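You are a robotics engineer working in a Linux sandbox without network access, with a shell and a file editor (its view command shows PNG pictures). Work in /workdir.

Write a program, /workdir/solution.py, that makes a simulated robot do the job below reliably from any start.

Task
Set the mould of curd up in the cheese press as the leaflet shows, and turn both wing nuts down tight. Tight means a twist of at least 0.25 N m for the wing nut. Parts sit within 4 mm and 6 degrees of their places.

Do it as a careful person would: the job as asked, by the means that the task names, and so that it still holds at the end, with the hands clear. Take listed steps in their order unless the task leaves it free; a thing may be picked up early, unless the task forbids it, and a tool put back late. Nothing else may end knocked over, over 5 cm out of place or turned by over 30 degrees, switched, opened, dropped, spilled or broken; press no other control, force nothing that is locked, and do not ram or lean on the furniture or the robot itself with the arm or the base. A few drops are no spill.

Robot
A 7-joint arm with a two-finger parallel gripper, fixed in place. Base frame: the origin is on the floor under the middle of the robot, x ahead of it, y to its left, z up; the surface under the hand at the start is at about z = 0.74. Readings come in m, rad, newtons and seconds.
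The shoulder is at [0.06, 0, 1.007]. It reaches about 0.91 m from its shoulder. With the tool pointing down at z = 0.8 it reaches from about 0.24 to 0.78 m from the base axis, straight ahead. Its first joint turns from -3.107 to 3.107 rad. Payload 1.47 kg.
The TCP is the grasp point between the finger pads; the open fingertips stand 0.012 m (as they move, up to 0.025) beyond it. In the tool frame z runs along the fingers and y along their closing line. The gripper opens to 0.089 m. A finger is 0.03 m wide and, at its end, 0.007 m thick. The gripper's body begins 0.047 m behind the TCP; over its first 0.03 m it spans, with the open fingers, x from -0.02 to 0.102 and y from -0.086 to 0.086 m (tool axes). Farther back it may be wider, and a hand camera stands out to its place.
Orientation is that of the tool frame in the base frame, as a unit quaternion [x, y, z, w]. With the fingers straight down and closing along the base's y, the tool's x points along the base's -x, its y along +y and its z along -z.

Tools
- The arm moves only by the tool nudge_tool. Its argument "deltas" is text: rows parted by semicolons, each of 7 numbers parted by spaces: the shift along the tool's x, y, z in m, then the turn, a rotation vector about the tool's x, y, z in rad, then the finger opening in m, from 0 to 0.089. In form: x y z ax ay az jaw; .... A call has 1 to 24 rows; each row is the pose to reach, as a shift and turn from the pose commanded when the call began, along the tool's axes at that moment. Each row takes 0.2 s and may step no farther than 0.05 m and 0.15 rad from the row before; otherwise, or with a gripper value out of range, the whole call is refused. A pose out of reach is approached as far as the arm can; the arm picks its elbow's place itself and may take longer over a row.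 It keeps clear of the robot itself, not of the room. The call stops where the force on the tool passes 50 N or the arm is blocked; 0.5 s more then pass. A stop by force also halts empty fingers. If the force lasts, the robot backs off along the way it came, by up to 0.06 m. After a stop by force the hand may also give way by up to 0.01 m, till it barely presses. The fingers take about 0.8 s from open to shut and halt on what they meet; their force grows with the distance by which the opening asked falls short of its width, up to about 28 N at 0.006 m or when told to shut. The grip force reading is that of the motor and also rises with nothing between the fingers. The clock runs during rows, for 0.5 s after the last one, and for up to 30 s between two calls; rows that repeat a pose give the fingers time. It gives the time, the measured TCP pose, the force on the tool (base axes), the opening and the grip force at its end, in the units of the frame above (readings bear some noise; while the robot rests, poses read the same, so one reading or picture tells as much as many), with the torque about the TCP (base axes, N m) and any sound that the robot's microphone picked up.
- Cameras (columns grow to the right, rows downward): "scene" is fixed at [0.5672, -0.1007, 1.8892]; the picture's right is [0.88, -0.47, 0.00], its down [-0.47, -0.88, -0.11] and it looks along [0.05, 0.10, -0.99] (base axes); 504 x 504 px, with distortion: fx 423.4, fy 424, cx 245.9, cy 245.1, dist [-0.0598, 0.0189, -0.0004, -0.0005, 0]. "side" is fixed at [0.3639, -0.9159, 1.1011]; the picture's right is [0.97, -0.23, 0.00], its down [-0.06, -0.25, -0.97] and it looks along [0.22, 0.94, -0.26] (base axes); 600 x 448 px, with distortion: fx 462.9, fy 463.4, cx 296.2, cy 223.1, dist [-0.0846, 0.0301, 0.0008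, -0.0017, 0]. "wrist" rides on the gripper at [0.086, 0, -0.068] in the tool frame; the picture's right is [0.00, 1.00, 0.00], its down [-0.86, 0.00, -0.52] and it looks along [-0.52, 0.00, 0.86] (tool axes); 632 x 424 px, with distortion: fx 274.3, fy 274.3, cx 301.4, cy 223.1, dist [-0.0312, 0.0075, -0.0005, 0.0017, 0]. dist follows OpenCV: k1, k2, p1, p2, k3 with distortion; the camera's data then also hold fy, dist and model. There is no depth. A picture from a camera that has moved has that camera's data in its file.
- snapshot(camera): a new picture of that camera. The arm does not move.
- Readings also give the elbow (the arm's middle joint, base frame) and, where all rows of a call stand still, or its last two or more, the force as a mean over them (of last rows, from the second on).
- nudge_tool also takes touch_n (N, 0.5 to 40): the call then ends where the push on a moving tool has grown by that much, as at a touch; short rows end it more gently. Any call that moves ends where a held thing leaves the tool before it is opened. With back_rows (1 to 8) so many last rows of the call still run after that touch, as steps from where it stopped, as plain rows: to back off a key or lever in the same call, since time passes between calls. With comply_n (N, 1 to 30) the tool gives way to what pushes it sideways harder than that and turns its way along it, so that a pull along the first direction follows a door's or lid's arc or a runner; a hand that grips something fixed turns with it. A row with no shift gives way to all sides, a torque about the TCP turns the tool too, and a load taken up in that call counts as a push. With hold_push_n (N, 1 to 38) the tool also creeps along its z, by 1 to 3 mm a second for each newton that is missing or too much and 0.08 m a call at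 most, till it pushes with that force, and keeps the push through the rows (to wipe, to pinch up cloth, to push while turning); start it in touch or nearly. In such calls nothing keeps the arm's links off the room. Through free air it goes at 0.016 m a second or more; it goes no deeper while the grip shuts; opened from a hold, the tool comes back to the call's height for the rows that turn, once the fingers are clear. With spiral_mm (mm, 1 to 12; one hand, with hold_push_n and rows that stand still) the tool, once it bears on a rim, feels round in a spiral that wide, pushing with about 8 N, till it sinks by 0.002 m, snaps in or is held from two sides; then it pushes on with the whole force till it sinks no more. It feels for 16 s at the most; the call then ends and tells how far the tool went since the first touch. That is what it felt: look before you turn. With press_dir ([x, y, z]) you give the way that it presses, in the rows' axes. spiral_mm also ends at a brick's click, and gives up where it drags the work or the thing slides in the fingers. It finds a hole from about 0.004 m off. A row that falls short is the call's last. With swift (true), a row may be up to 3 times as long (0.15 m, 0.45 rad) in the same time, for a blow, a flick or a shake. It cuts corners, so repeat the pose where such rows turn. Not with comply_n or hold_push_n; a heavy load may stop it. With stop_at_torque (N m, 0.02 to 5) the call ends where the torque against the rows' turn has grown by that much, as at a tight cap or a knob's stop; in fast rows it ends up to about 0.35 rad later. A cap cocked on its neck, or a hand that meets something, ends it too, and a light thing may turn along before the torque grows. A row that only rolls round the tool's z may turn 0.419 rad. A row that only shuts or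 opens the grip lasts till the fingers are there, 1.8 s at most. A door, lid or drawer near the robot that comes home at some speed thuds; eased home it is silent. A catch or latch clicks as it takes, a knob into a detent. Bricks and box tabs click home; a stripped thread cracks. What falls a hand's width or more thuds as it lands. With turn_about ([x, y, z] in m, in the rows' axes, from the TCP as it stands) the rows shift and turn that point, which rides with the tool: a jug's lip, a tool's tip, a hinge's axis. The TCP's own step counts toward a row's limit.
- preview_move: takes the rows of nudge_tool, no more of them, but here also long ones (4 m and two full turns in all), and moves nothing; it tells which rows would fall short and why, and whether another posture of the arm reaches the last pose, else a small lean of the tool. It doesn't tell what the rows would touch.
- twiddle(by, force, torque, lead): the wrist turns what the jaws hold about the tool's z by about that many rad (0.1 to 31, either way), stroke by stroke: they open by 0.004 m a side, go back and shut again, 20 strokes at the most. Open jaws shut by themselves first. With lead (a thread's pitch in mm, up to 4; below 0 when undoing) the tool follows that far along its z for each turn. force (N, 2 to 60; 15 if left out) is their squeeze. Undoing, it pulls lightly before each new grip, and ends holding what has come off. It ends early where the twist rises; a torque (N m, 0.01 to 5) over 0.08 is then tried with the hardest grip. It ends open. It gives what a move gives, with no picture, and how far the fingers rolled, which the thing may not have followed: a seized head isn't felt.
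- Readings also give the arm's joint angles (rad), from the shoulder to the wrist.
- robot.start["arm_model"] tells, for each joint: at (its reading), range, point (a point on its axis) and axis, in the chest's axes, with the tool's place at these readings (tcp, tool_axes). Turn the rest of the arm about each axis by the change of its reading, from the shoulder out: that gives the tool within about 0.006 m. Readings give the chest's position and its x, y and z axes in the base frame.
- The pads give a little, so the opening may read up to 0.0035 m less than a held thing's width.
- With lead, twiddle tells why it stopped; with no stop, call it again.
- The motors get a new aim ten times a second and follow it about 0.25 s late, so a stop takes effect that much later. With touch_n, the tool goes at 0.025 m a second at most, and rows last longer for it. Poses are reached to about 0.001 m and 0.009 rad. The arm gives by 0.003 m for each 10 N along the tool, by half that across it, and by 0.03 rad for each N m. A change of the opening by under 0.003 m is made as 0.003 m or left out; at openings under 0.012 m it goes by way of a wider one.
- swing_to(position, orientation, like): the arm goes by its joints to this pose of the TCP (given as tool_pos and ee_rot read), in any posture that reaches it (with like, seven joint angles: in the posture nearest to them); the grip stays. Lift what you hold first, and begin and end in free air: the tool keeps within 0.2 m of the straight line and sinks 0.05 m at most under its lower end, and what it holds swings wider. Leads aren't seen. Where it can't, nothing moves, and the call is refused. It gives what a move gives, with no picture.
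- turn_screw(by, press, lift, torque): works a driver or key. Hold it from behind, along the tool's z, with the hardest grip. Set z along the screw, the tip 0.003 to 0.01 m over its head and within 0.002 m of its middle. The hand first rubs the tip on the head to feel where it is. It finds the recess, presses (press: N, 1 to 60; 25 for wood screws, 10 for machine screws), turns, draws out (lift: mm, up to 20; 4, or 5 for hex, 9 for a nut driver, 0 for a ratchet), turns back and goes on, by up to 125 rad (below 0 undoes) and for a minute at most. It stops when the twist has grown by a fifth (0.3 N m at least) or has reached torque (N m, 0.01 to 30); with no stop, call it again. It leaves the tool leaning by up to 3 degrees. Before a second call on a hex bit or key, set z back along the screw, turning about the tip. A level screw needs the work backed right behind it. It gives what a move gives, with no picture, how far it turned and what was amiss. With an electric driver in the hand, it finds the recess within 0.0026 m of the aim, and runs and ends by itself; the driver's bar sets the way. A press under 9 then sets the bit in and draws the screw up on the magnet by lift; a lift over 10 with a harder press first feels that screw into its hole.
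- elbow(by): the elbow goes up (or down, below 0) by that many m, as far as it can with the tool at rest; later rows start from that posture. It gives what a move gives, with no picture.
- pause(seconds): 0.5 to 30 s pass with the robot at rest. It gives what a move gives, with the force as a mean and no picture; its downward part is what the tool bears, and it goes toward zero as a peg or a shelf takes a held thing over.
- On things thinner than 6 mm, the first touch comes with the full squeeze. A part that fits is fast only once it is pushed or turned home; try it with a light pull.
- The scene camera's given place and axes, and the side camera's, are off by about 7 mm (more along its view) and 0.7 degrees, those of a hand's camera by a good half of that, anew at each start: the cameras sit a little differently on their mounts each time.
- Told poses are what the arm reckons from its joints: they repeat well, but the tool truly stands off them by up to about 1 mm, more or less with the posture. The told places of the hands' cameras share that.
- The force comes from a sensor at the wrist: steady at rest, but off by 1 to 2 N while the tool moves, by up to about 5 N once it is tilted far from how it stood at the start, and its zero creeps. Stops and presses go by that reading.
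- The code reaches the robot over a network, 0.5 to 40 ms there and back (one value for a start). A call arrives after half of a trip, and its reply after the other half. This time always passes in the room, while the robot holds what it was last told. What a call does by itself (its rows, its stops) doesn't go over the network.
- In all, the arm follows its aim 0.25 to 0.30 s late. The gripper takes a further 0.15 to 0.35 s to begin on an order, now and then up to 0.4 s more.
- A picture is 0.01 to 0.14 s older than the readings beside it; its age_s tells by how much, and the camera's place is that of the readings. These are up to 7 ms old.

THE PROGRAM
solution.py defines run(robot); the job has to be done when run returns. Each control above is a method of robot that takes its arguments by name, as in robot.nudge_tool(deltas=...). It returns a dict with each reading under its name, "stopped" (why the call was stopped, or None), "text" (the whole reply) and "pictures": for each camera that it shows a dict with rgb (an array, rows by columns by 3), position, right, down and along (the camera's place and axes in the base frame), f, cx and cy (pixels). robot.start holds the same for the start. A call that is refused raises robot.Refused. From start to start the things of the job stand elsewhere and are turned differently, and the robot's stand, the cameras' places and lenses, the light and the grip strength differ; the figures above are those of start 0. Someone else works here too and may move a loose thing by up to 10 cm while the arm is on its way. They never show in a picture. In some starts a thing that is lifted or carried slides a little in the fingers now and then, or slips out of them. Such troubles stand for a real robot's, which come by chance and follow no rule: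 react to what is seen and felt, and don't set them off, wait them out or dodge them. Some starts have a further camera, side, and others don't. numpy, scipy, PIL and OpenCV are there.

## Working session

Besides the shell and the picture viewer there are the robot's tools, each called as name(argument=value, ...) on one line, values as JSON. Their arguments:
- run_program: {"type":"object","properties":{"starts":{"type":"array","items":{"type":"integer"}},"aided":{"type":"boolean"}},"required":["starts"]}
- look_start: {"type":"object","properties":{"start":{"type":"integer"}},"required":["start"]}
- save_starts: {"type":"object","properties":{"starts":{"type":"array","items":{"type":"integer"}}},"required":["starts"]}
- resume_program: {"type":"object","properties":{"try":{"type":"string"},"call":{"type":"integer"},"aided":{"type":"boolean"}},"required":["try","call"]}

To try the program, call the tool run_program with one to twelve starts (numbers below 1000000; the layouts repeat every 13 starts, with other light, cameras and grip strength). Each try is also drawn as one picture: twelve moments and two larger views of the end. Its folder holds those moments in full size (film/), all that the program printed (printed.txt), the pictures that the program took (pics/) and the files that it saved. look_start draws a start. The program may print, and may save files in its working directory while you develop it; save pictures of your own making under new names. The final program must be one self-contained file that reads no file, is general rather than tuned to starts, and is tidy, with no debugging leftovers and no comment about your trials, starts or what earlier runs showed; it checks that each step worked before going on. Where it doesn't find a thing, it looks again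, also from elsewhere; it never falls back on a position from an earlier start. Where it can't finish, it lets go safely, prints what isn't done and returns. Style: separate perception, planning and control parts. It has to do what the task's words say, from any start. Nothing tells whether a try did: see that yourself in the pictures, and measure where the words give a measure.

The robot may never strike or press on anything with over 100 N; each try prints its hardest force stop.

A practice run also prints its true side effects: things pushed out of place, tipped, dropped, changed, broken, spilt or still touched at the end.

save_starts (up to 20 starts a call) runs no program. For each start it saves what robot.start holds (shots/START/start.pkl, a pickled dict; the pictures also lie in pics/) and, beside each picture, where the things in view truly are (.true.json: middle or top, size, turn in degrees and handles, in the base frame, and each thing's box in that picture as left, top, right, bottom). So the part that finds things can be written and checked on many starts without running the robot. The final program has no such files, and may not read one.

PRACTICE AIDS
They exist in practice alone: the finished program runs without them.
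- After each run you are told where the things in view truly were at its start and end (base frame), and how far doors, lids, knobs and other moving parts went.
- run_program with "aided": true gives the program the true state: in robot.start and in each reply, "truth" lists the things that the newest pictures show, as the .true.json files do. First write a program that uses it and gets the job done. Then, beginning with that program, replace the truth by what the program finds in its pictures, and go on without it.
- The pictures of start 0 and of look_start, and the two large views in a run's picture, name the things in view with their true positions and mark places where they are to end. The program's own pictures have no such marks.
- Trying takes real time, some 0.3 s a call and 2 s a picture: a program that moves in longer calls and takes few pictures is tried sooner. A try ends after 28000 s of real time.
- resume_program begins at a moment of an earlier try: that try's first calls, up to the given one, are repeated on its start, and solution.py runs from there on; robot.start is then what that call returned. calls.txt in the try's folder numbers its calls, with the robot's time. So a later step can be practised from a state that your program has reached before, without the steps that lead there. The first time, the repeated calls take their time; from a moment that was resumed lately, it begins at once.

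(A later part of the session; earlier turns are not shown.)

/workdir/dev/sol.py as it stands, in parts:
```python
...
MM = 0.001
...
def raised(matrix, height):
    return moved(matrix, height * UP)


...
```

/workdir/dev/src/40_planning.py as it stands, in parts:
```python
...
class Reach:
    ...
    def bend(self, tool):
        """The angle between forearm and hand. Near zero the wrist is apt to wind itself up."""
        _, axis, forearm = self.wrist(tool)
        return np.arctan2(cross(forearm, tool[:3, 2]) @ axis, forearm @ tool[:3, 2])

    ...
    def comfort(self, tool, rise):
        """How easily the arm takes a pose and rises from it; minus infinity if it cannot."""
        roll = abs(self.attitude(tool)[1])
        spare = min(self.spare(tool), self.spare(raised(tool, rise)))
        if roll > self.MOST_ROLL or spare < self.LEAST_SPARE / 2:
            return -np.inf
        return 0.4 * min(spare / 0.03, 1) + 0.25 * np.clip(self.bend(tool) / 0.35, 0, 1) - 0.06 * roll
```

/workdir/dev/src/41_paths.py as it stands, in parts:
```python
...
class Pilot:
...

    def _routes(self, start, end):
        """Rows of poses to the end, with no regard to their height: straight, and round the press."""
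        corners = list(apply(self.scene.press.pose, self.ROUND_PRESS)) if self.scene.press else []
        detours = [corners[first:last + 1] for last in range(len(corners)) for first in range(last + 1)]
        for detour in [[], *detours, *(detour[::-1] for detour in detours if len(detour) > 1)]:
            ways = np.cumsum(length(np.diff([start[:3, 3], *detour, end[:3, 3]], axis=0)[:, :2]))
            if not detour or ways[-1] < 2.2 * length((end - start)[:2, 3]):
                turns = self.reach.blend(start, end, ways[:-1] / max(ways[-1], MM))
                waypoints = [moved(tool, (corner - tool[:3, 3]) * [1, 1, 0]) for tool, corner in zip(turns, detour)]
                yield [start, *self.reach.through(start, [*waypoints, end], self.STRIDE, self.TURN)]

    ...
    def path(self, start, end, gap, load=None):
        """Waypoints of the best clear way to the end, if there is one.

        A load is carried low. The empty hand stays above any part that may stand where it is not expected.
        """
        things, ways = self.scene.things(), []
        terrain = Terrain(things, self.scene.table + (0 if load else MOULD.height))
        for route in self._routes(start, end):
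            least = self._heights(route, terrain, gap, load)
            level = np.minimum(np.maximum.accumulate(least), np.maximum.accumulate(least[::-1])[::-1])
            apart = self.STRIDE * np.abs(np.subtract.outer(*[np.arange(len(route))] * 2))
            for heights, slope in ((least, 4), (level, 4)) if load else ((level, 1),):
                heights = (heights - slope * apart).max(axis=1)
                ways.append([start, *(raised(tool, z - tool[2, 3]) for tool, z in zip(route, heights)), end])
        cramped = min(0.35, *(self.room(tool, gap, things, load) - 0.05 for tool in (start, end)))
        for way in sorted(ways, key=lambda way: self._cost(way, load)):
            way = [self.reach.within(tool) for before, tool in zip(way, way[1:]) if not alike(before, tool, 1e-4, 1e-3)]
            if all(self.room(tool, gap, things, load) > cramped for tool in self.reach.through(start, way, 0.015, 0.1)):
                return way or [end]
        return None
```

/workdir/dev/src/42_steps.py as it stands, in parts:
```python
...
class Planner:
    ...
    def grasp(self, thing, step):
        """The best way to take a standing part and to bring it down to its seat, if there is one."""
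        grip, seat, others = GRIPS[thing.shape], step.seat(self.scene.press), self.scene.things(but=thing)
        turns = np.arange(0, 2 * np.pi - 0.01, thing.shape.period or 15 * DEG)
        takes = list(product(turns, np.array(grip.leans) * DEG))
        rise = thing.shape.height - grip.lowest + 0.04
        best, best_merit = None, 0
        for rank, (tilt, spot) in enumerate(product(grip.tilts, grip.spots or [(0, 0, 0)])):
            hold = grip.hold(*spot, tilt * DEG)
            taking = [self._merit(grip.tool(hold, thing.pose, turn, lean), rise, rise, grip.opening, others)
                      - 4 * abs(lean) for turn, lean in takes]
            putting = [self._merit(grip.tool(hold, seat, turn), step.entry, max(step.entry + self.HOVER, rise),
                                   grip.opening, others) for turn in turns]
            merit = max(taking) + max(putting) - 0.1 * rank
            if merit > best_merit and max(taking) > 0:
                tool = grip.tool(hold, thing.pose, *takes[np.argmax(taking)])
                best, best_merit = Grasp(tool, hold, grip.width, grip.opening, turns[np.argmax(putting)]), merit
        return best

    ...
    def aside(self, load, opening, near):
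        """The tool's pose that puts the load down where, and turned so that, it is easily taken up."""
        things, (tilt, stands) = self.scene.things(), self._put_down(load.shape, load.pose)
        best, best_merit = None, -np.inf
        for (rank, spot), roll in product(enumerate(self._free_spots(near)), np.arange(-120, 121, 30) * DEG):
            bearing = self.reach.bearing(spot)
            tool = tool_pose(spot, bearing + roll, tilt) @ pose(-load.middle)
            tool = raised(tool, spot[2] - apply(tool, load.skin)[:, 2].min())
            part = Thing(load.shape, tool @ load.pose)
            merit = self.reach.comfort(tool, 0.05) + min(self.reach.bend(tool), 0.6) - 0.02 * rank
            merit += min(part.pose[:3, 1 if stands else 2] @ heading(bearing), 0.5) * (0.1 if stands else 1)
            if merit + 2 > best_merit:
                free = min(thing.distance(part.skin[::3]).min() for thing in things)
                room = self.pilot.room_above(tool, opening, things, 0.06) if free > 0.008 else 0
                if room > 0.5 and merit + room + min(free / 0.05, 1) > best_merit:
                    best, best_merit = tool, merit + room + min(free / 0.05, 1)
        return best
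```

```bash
        if arm.follow([self._tool(step, roll) for roll in rolls]):
            raise Mishap("the fingers met the wing nut")
        idle_force, idle = arm.force, arm.moment[2]
        arm.set_jaws(GRIPS[NUT].width - 0.008)
        if abs(arm.gap - GRIPS[NUT].width) > 0.004:
            raise Mishap("the fingers did not close on the wing nut's hub")
        lead = self.PITCH / (2 * np.pi)
        rolls = [first - 0.01, first - 0.03, *spaced(first - 0.06, -np.pi / 2, pace * 1.06)]
        for rows in np.array_split(rolls, -(-len(rolls) // arm.MOST_ROWS)):
            rise = max(self.TIGHT - 0.05 - (arm.moment[2] - idle), 0.1)
            if arm.follow([self._tool(step, roll, (roll - first) * lead) for roll in rows], stop_at_torque=rise):
                self._lean_on(idle)
                break
        else:
            self.felt += np.clip(0.15 * MM * (arm.force - idle_force), -0.6 * MM, 0.6 * MM) * [1, 1, 0]
        twist, turned = arm.moment[2] - idle, first - arm.reach.attitude(arm.tool)[1]
        nut.pose = moved(nut.pose, -turned * lead * UP, -turned * UP)
        arm.set_jaws(self.WIDE)
        return twist

    def _lean_on(self, idle):
        """Raises the twist little by little, at rest, till it is as great as is wanted."""
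        for _ in range(8):
            if self.arm.moment[2] - idle < self.TIGHT:
                self.arm.follow([self.arm.aim @ pose(turn=0.007 * UP)] * 3)

    def _visit(self, step):
        """Looks how a nut stands, then turns it on. Tells whether it is tight, and whether it was so before."""
        arm = self.arm
        self.hand.travel(self._tool(step, self._roll(step), 0.035))
        arm.set_jaws(self.WIDE)
        picture = arm.picture()
        if not self.fitter.scout.check_press(picture):
            self.hand.travel(self._tool(step, self._roll(step), 0.035))
            picture = arm.picture()
        self.scene.follow_turn(step.part, picture)
        arm.go(self._tool(step, self._roll(step), 0.03))
        arm.go(self._tool(step, self._roll(step)), stride=5 * MM, touch_n=6)
        height = step.part.place[2]
        tight = any(self._stroke(step, self.GENTLE) >= self.TIGHT for _ in range(2))
        arm.lift(0.035)
        return tight, tight and height - step.part.place[2] < self.PITCH / 8

    def tighten(self, steps):
        """Turns the nuts by turns, till one is found still tight after the other has been made so."""
        other_tight = False
        for visit in range(24):
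            tight, was_tight = self._visit(steps[visit % 2])
            if was_tight and other_tight:
                return
            other_tight = tight
        raise Failure("the wing nuts do not get tight")


E
cat > src/70_job.py <<'E'
# ======================================================================================
# Control: the job
# ======================================================================================

class Job:
    TABLE = 0.74                # roughly; it is measured along with the press
    MOST_MISHAPS = 30
    MOST_HANDLINGS = 14         # of parts for one step

    def __init__(self, robot):
        self.scene = Scene(Eye(), self.TABLE)
        self.hand = Hand(Arm(robot), self.scene)
        self.scout = Scout(self.hand)
        self.fitter = Fitter(self.hand, self.scout)
        self.tightener = Tightener(self.fitter)
        self.steps = leaflet_steps()
        self.handlings = Counter()
        self.tight = False

    def open_steps(self):
        return [step for step in self.steps if not step.part]

    def advance(self):
        """Does the first open step, or brings a part for it into a better position."""
        steps = self.open_steps()
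        for shape, count in Counter(step.shape for step in steps).items():
            while len(self.scene.stock(shape)) < count:
                self.scout.find(shape)
        self.handlings[steps[0]] += 1
        if self.handlings[steps[0]] > self.MOST_HANDLINGS:
            raise Failure(f"the {steps[0].shape.name} could not be brought to its seat")
        self.hand.unwind()
        if self.fitter.fetch(steps[0]):
            (self.tightener.start if steps[0].shape is NUT else self.fitter.seat)(steps[0])

    def recover(self):
        """Frees the hand. If a part has fallen near the press, looks what has become of the seats."""
        fell_from = self.hand.load and self.hand.held().middle
        if self.fitter.back_off() and length((fell_from - self.scene.press.place)[:2]) < 0.2:
            current = self.open_steps()[0]
            for step in self.steps[:2] if current.shape in (TRAY, MOULD) else ():
                if step.part:
                    self.scout.check_seat(step)
            near = length((fell_from - apply(self.scene.press.pose, (*current.at, 0)))[:2]) < 0.04
            if near and current is self.open_steps()[0] and current.shape is not NUT:
                self.scout.check_seat(current)

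    def work(self):
        """Does all that is still to be done."""
        if not self.scene.press:
            self.scout.survey()
        while self.open_steps():
            self.advance()
        if not self.tight:
            self.tightener.tighten([step for step in self.steps if step.shape is NUT])
            self.tight = True
        self.hand.travel(self.hand.overview(self.hand.arm.reach.bearing(self.scene.press.place), 0.42))

    def finish(self):
        for mishaps in range(self.MOST_MISHAPS):
            try:
                if mishaps:
                    self.recover()
                return self.work()
            except Mishap as mishap:
                print(f"Trying again: {mishap}.")
        raise Failure("too much went wrong")

    def give_up(self, reason):
        """Lets go safely and tells what is not done."""
        try:
            self.fitter.back_off()
        except (Mishap, Failure) as trouble:
            print(f"The hand could not be cleared: {trouble}.")
        missing = [f"{step.shape.name} not seated" for step in self.open_steps()]
        print(f"Not done, since {reason}: {', '.join(missing + ['wing nuts not tight'] * (not self.tight))}.")


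def run(robot):
    job = Job(robot)
    try:
        job.finish()
        print("The press is set up and both wing nuts are tight.")
    except Failure as failure:
        job.give_up(failure)
E
./build.sh
cat > e7.py <<'E'
# offline planning over all layouts
from lib import *
import glob,json
def world(s):
    st=pickle.load(open(f'/workdir/shots/{s}/start.pkl','rb'))
    if s in STARTS: things=load(s)[0]
    else: things=unpack([r for r in rec(f'012_start{s}') if r['step']][0])[2]
    sc=Scene(Eye(),0.74); sc.press=[t for t in things if t.shape is PRESS][0]; sc.loose=[t for t in things if t.shape is not PRESS]
    sc.table=sc.press.place[2]; sc.footing=[t.place[:2] for t in sc.loose]
    return Planner(Pilot(Reach(st),sc)),sc
if __name__=='__main__':
  ims=[]
  for s in map(int,sys.argv[2:]):
    pl,sc=world(s); pi=pl.pilot; cur=None; print('start',s,len(sc.loose))
    im=np.full((330,520,3),255,np.uint8); px=lambda p:(int(270-(p[1]-0.05)*480),int(480-p[0]*480))
    for t in sc.things():
        for p in t.skin[::3]: cv2.circle(im,px(p),0,(150,150,150),-1)
    ims.append(im)
    for st in leaflet_steps():
        seat=st.seat(sc.press); g=GRIPS[st.shape]
        th=min(sc.stock(st.shape),key=lambda t:length((t.pose-seat)[:2,3])); t0=time.time()
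        r=pl.grasp(th,st); t1=time.time(); bad=False
        msg=f'  {st.shape.name[-6:]:6s} '
        if r:
            a,b=r.tool,g.tool(r.hold,seat,r.seat_turn); o=sc.things(th); ov=pl.over(th,a,g.width)
            msg+=f"t{np.arccos(-r.hold[2,2])/DEG:2.0f} roll {pl.reach.attitude(a)[1]:4.1f} {pl.reach.attitude(b)[1]:4.1f} bend {pl.reach.bend(a):4.1f} {pl.reach.bend(b):4.1f} sp {pl.reach.spare(a)*1e3:3.0f} rm {pi.room(raised(a,.004),g.opening,o):.1f} {pi.room(raised(b,.004),g.opening,o):.1f} {t1-t0:.1f}s"
            h=raised(a,ov); L=Thing(st.shape,r.hold); e=pl.reach.within(raised(b,st.entry+0.025))
            for k,(p,q,gap,load_) in enumerate([(cur,h,g.opening,None),(None,e,g.width,L)]):
                if k: sc.loose.remove(th); p=raised(a,max(0.028,pi.clearing(a,gap,L)))
                if p is None: continue
                t0=time.time(); w=pi.path(p,q,gap,load_)
                if w is None: msg+=' NO PATH'; bad=True; continue
                rm=min(pi.room(x,gap,sc.things(),load_) for x in pl.reach.through(p,w,0.01,0.1)); bad|=rm<0.55
                msg+=f" | {length(np.diff([x[:3,3] for x in (p,*w)],axis=0)).sum():.2f} z{max(x[2,3] for x in w)-0.74:.2f} rm {rm:.2f} {time.time()-t0:.1f}s"
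                if k:
                    for x,y in zip([p,*w],w):
                        f=min(1,(apply(y,L.skin)[:,2].min()-0.74)/0.2); cv2.line(im,px(apply(x,L.middle)),px(apply(y,L.middle)),(0,int(200*(1-f)),int(255*f)),1,cv2.LINE_AA)
            cur=raised(b,ov)
        else: msg+='NO GRASP'; bad=True; sc.loose.remove(th)
        if bad or sys.argv[1]=='all' or sys.argv[1] in st.shape.name: print(msg,flush=True)
        st.part=Thing(st.shape,seat); sc.seated.append(st.part)
  sheet(ims,'/workdir/view/a.png',cols=min(3,len(ims)))
E
sed -i 's/^SH=.*/SH={s.name:s for s in NAMES.values()}/; s/things=\[Thing(SH\[a\],b) for a,b in r\[.things.\]\]/things=[Thing(SH[x[0]],*x[1:]) for x in r["things"]]/' lib.py
time python e7.py all 0 8
```

```text
start 0 15
  ey cup t 0 roll  0.1 -0.2 bend  0.7  0.6 sp 187 rm 1.0 1.0 0.3s | 0.34 z0.09 rm 0.35 0.2s
  y tray t15 roll -0.6 -0.2 bend  0.5  0.3 sp 129 rm 1.0 1.0 0.0s | 0.39 z0.20 rm 1.00 0.2s | 0.46 z0.11 rm 1.00 0.3s
  mould  t38 roll  0.7 -0.2 bend  0.5  0.2 sp  81 rm 1.0 0.8 0.4s | 0.51 z0.18 rm 1.00 0.4s | 0.82 z0.25 rm 0.98 0.7s
  llower t 0 roll -0.0  0.1 bend  0.5  1.0 sp 317 rm 1.0 1.0 0.4s | 0.32 z0.18 rm 1.00 0.2s | 0.41 z0.22 rm 1.00 0.3s
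   block t 5 roll  0.1  0.9 bend  0.5  1.0 sp 233 rm 1.0 1.0 0.4s | 0.52 z0.27 rm 0.74 0.5s | 0.46 z0.21 rm 1.00 0.5s
  ss bar t 0 roll -1.0  1.4 bend  0.7  1.1 sp 149 rm 1.0 1.0 0.1s | 0.47 z0.29 rm 1.00 0.2s | 0.49 z0.30 rm 1.00 0.4s
  spring t20 roll  0.4 -0.0 bend  0.4  0.7 sp 140 rm 1.0 1.0 0.7s | 0.39 z0.29 rm 1.00 0.1s | 0.43 z0.32 rm 1.00 0.2s
  spring t20 roll -0.0 -0.0 bend  0.4  0.6 sp 126 rm 1.0 1.0 0.7s | 0.42 z0.29 rm 1.00 0.3s | 0.33 z0.32 rm 1.00 0.1s
  ss bar t 0 roll -1.4  1.4 bend  0.6  1.3 sp 247 rm 1.0 1.0 0.1s | 0.40 z0.29 rm 1.00 0.2s | 0.56 z0.30 rm 1.00 0.6s
  washer t 0 roll -0.1 -0.0 bend  0.9  1.3 sp  92 rm 1.0 1.0 0.5s | 0.40 z0.29 rm 1.00 0.2s | 0.47 z0.30 rm 1.00 0.3s
  washer t 0 roll  0.0 -0.0 bend  1.0  1.3 sp  62 rm 1.0 1.0 0.4s | 0.49 z0.29 rm 1.00 0.4s | 0.37 z0.30 rm 1.00 0.1s
  ng nut t 0 roll -1.0  1.3 bend  1.1  1.4 sp  17 rm 1.0 1.0 0.0s | 0.36 z0.29 rm 1.00 0.2s | 0.57 z0.30 rm 1.00 0.6s
  ng nut t 0 roll -0.9  1.6 bend  1.2  1.3 sp  10 rm 1.0 1.0 0.0s | 0.56 z0.30 rm 1.00 0.6s | 0.47 z0.30 rm 1.00 0.2s
start 8 15
  ey cup t 0 roll  0.1 -0.1 bend  0.5  0.6 sp 340 rm 1.0 1.0 0.3s | 0.24 z0.09 rm 0.35 0.1s
  y tray t15 roll -1.0 -0.1 bend  0.9  0.3 sp  32 rm 1.0 1.0 0.0s | 0.55 z0.29 rm 1.00 0.2s | 0.64 z0.30 rm 1.00 0.3s
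  mould  t45 roll  0.3 -0.1 bend  0.4 -0.4 sp 117 rm 1.0 1.0 0.4s | 0.49 z0.18 rm 1.00 0.3s | 0.68 z0.15 rm 0.96 0.4s
  llower t10 roll -0.1 -0.1 bend  0.6  0.7 sp 151 rm 1.0 0.9 0.4s | 0.44 z0.18 rm 1.00 0.1s | 0.56 z0.24 rm 0.95 0.2s
   block t 5 roll -0.1  0.9 bend  0.6  0.9 sp 178 rm 1.0 1.0 0.3s | 0.59 z0.28 rm -0.24 0.5s | 0.53 z0.21 rm 1.00 0.6s
  ss bar t 0 roll -0.7  1.4 bend  0.4  1.1 sp 348 rm 1.0 1.0 0.1s | 0.43 z0.27 rm 1.00 0.3s | 0.57 z0.30 rm 1.00 0.4s
  spring t20 roll  0.2  0.0 bend  0.3  0.6 sp 169 rm 1.0 1.0 0.8s | 0.39 z0.29 rm 1.00 0.1s | 0.44 z0.32 rm 1.00 0.2s
  spring t20 roll  0.0  0.0 bend  0.3  0.6 sp 158 rm 1.0 1.0 0.7s | 0.44 z0.29 rm 1.00 0.3s | 0.34 z0.32 rm 1.00 0.1s
  ss bar t 0 roll -1.2  1.4 bend  0.6  1.2 sp 200 rm 1.0 1.0 0.1s | 0.38 z0.29 rm 1.00 0.2s | 0.52 z0.30 rm 1.00 0.5s
  washer t 0 roll -0.0  0.0 bend  0.8  1.3 sp 122 rm 1.0 1.0 0.4s | 0.40 z0.29 rm 1.00 0.2s | 0.47 z0.30 rm 1.00 0.3s
  washer t 0 roll  0.1  0.0 bend  0.9  1.3 sp 104 rm 1.0 1.0 0.4s | 0.49 z0.29 rm 1.00 0.4s | 0.36 z0.30 rm 1.00 0.1s
  ng nut t 0 roll -1.2  1.3 bend  1.0  1.3 sp  41 rm 1.0 1.0 0.0s | 0.36 z0.29 rm 1.00 0.2s | 0.98 z0.30 rm 1.00 0.7s
  ng nut t 0 roll -1.1 -1.5 bend  1.0  1.3 sp  68 rm 1.0 1.0 0.0s | 0.56 z0.30 rm 1.00 0.6s | 0.45 z0.30 rm 1.00 0.2s
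real	0m24.517s
user	0m24.317s
sys	0m0.311s
```

```bash
cd /workdir/dev && python - <<'E'
def sub(f,a,b):
    s=open(f).read(); assert a in s,(f,a); open(f,'w').write(s.replace(a,b))
f='src/41_paths.py'
sub(f,'''    def _routes(self, start, end):
        """Rows of poses to the end, with no regard to their height: straight, and round the press."""''','''    def _routes(self, start, end, turn_early):
        """Rows of poses to the end, with no regard to their height: straight, and round the press."""''')
sub(f,"ways[:-1] / max(ways[-1], MM))","ways[:-1] / max([MM, *ways[:len(ways) - turn_early]]))")
sub(f,"self._routes(start, end):","self._routes(start, end, turn_early=load is not None):")
sub('src/40_planning.py',"np.clip(self.bend(tool) / 0.35, 0, 1)","np.clip(self.bend(tool) / 0.35, -1, 1)")
sub('src/42_steps.py',"best, best_merit = None, 0\n","best, best_merit = None, -np.inf\n")
sub('e7.py',"(cur,h,g.opening,None)","(cur,h,min(g.opening,prev),None)")
sub('e7.py',"cur=None;","cur=None; prev=1;")
sub('e7.py',"cur=raised(b,ov)","cur=raised(b,ov); prev=g.opening")
E
cat > /workdir/dev/ed.py <<'E'
def sub(f,a,b):
    f=f if '/' in f or f.endswith('.py') else __import__('glob').glob(f'/workdir/dev/src/{f}_*.py')[0]
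    s=open(f).read(); assert a in s,(f,a); open(f,'w').write(s.replace(a,b))
E
./build.sh; time python e7.py mould 0 1 2 3 4 5 6 7 8 9 10 11 12 | grep -v ^start
```

```text
  ey cup t 0 roll  0.1 -0.2 bend  0.7  0.6 sp 187 rm 1.0 1.0 0.3s | 0.34 z0.09 rm 0.35 0.1s
  mould  t38 roll  0.7 -0.2 bend  0.5  0.2 sp  81 rm 1.0 0.8 0.4s | 0.50 z0.25 rm 1.00 0.3s | 0.82 z0.25 rm 0.98 0.6s
  ey cup t 0 roll  0.1 -0.3 bend  0.5  0.7 sp 299 rm 1.0 1.0 0.3s | 0.15 z0.09 rm 0.35 0.1s
  mould  t30 roll -0.4 -0.3 bend  0.4  0.2 sp  96 rm 1.0 0.6 0.4s | 0.41 z0.18 rm 1.00 0.3s | 0.76 z0.26 rm 0.89 0.6s
  ey cup t 0 roll -0.1  0.1 bend  0.5  0.7 sp 282 rm 1.0 1.0 0.3s | 0.31 z0.09 rm 0.35 0.1s
  mould  t30 roll  0.1  0.1 bend  0.4  0.1 sp  53 rm 1.0 0.6 0.4s | 0.59 z0.29 rm 1.00 0.4s | 0.92 z0.26 rm 0.89 0.6s
  ey cup t 0 roll  0.0  0.1 bend  0.5  0.6 sp 340 rm 1.0 1.0 0.3s | 0.25 z0.09 rm 0.35 0.1s
  mould  t30 roll -0.4  0.1 bend  0.4  0.1 sp  90 rm 1.0 0.6 0.4s | 0.57 z0.29 rm 1.00 0.3s | 0.71 z0.32 rm 0.89 0.4s
  ey cup t 0 roll -0.1 -0.2 bend  0.5  0.7 sp 303 rm 1.0 1.0 0.3s | 0.14 z0.09 rm 0.35 0.1s
  mould  t38 roll  0.6 -0.2 bend  0.5  0.2 sp  92 rm 1.0 0.8 0.4s | 0.44 z0.19 rm 1.00 0.4s | 0.60 z0.15 rm 1.00 0.6s
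  ey cup t 0 roll  0.1 -0.5 bend  0.8  0.6 sp 144 rm 1.0 1.0 0.3s | 0.31 z0.09 rm 0.35 0.1s
  mould  t30 roll  0.1 -0.4 bend  0.5  0.2 sp  36 rm 1.0 0.6 0.3s | 0.53 z0.18 rm 1.00 0.3s | 0.83 z0.26 rm 0.89 0.6s
  ey cup t 0 roll  0.1 -0.1 bend  0.7  0.6 sp 199 rm 1.0 1.0 0.3s | 0.49 z0.21 rm 0.35 0.1s
  mould  t30 roll -0.3 -0.1 bend  0.4  0.1 sp  89 rm 1.0 0.6 0.4s | 0.54 z0.12 rm 1.00 0.3s | 0.88 z0.26 rm 0.89 0.5s
  ey cup t 0 roll -0.0 -0.1 bend  0.4  0.6 sp 349 rm 1.0 1.0 0.2s | 0.15 z0.09 rm 0.35 0.1s
  mould  t30 roll  0.1 -0.1 bend  0.4  0.1 sp  59 rm 1.0 0.6 0.3s | 0.58 z0.18 rm 1.00 0.4s | 0.87 z0.26 rm 0.79 0.5s
  ey cup t 0 roll  0.1 -0.1 bend  0.5  0.6 sp 340 rm 1.0 1.0 0.3s | 0.24 z0.09 rm 0.35 0.1s
  mould  t30 roll -0.5 -0.1 bend  0.4  0.1 sp 105 rm 1.0 0.6 0.4s | 0.49 z0.17 rm 1.00 0.3s | 0.64 z0.15 rm 0.89 0.4s
  ey cup t 0 roll  0.1 -0.0 bend  0.6  0.7 sp 221 rm 1.0 1.0 0.3s | 0.27 z0.09 rm 0.35 0.1s
  mould  t30 roll -0.4 -0.0 bend  0.4  0.1 sp  97 rm 1.0 0.6 0.4s | 0.42 z0.19 rm 1.00 0.3s | 0.63 z0.15 rm 0.89 0.4s
  ey cup t 0 roll -0.0 -0.4 bend  0.7  0.7 sp 181 rm 1.0 1.0 0.3s | 0.26 z0.09 rm 0.35 0.1s
  mould  t38 roll -0.4 -0.4 bend  0.4  0.2 sp  35 rm 1.0 0.8 0.3s | 0.44 z0.19 rm 1.00 0.3s | 0.64 z0.15 rm 1.00 0.5s
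  ey cup t 0 roll  0.0 -0.4 bend  0.5  0.7 sp 279 rm 1.0 1.0 0.2s | 0.17 z0.09 rm 0.35 0.1s
  mould  t30 roll -0.3 -0.3 bend  0.3  0.2 sp  85 rm 1.0 0.6 0.4s | 0.42 z0.19 rm 1.00 0.3s | 0.77 z0.26 rm 0.89 0.5s
  ey cup t 0 roll  0.0 -0.1 bend  0.7  0.7 sp 191 rm 1.0 1.0 0.3s | 0.27 z0.09 rm 0.35 0.1s
  mould  t30 roll  0.4 -0.1 bend  0.4  0.2 sp 108 rm 1.0 0.6 0.4s | 0.41 z0.19 rm 1.00 0.3s | 0.77 z0.26 rm 0.89 0.5s
real	2m30.891s
user	2m29.578s
sys	0m1.466s
```

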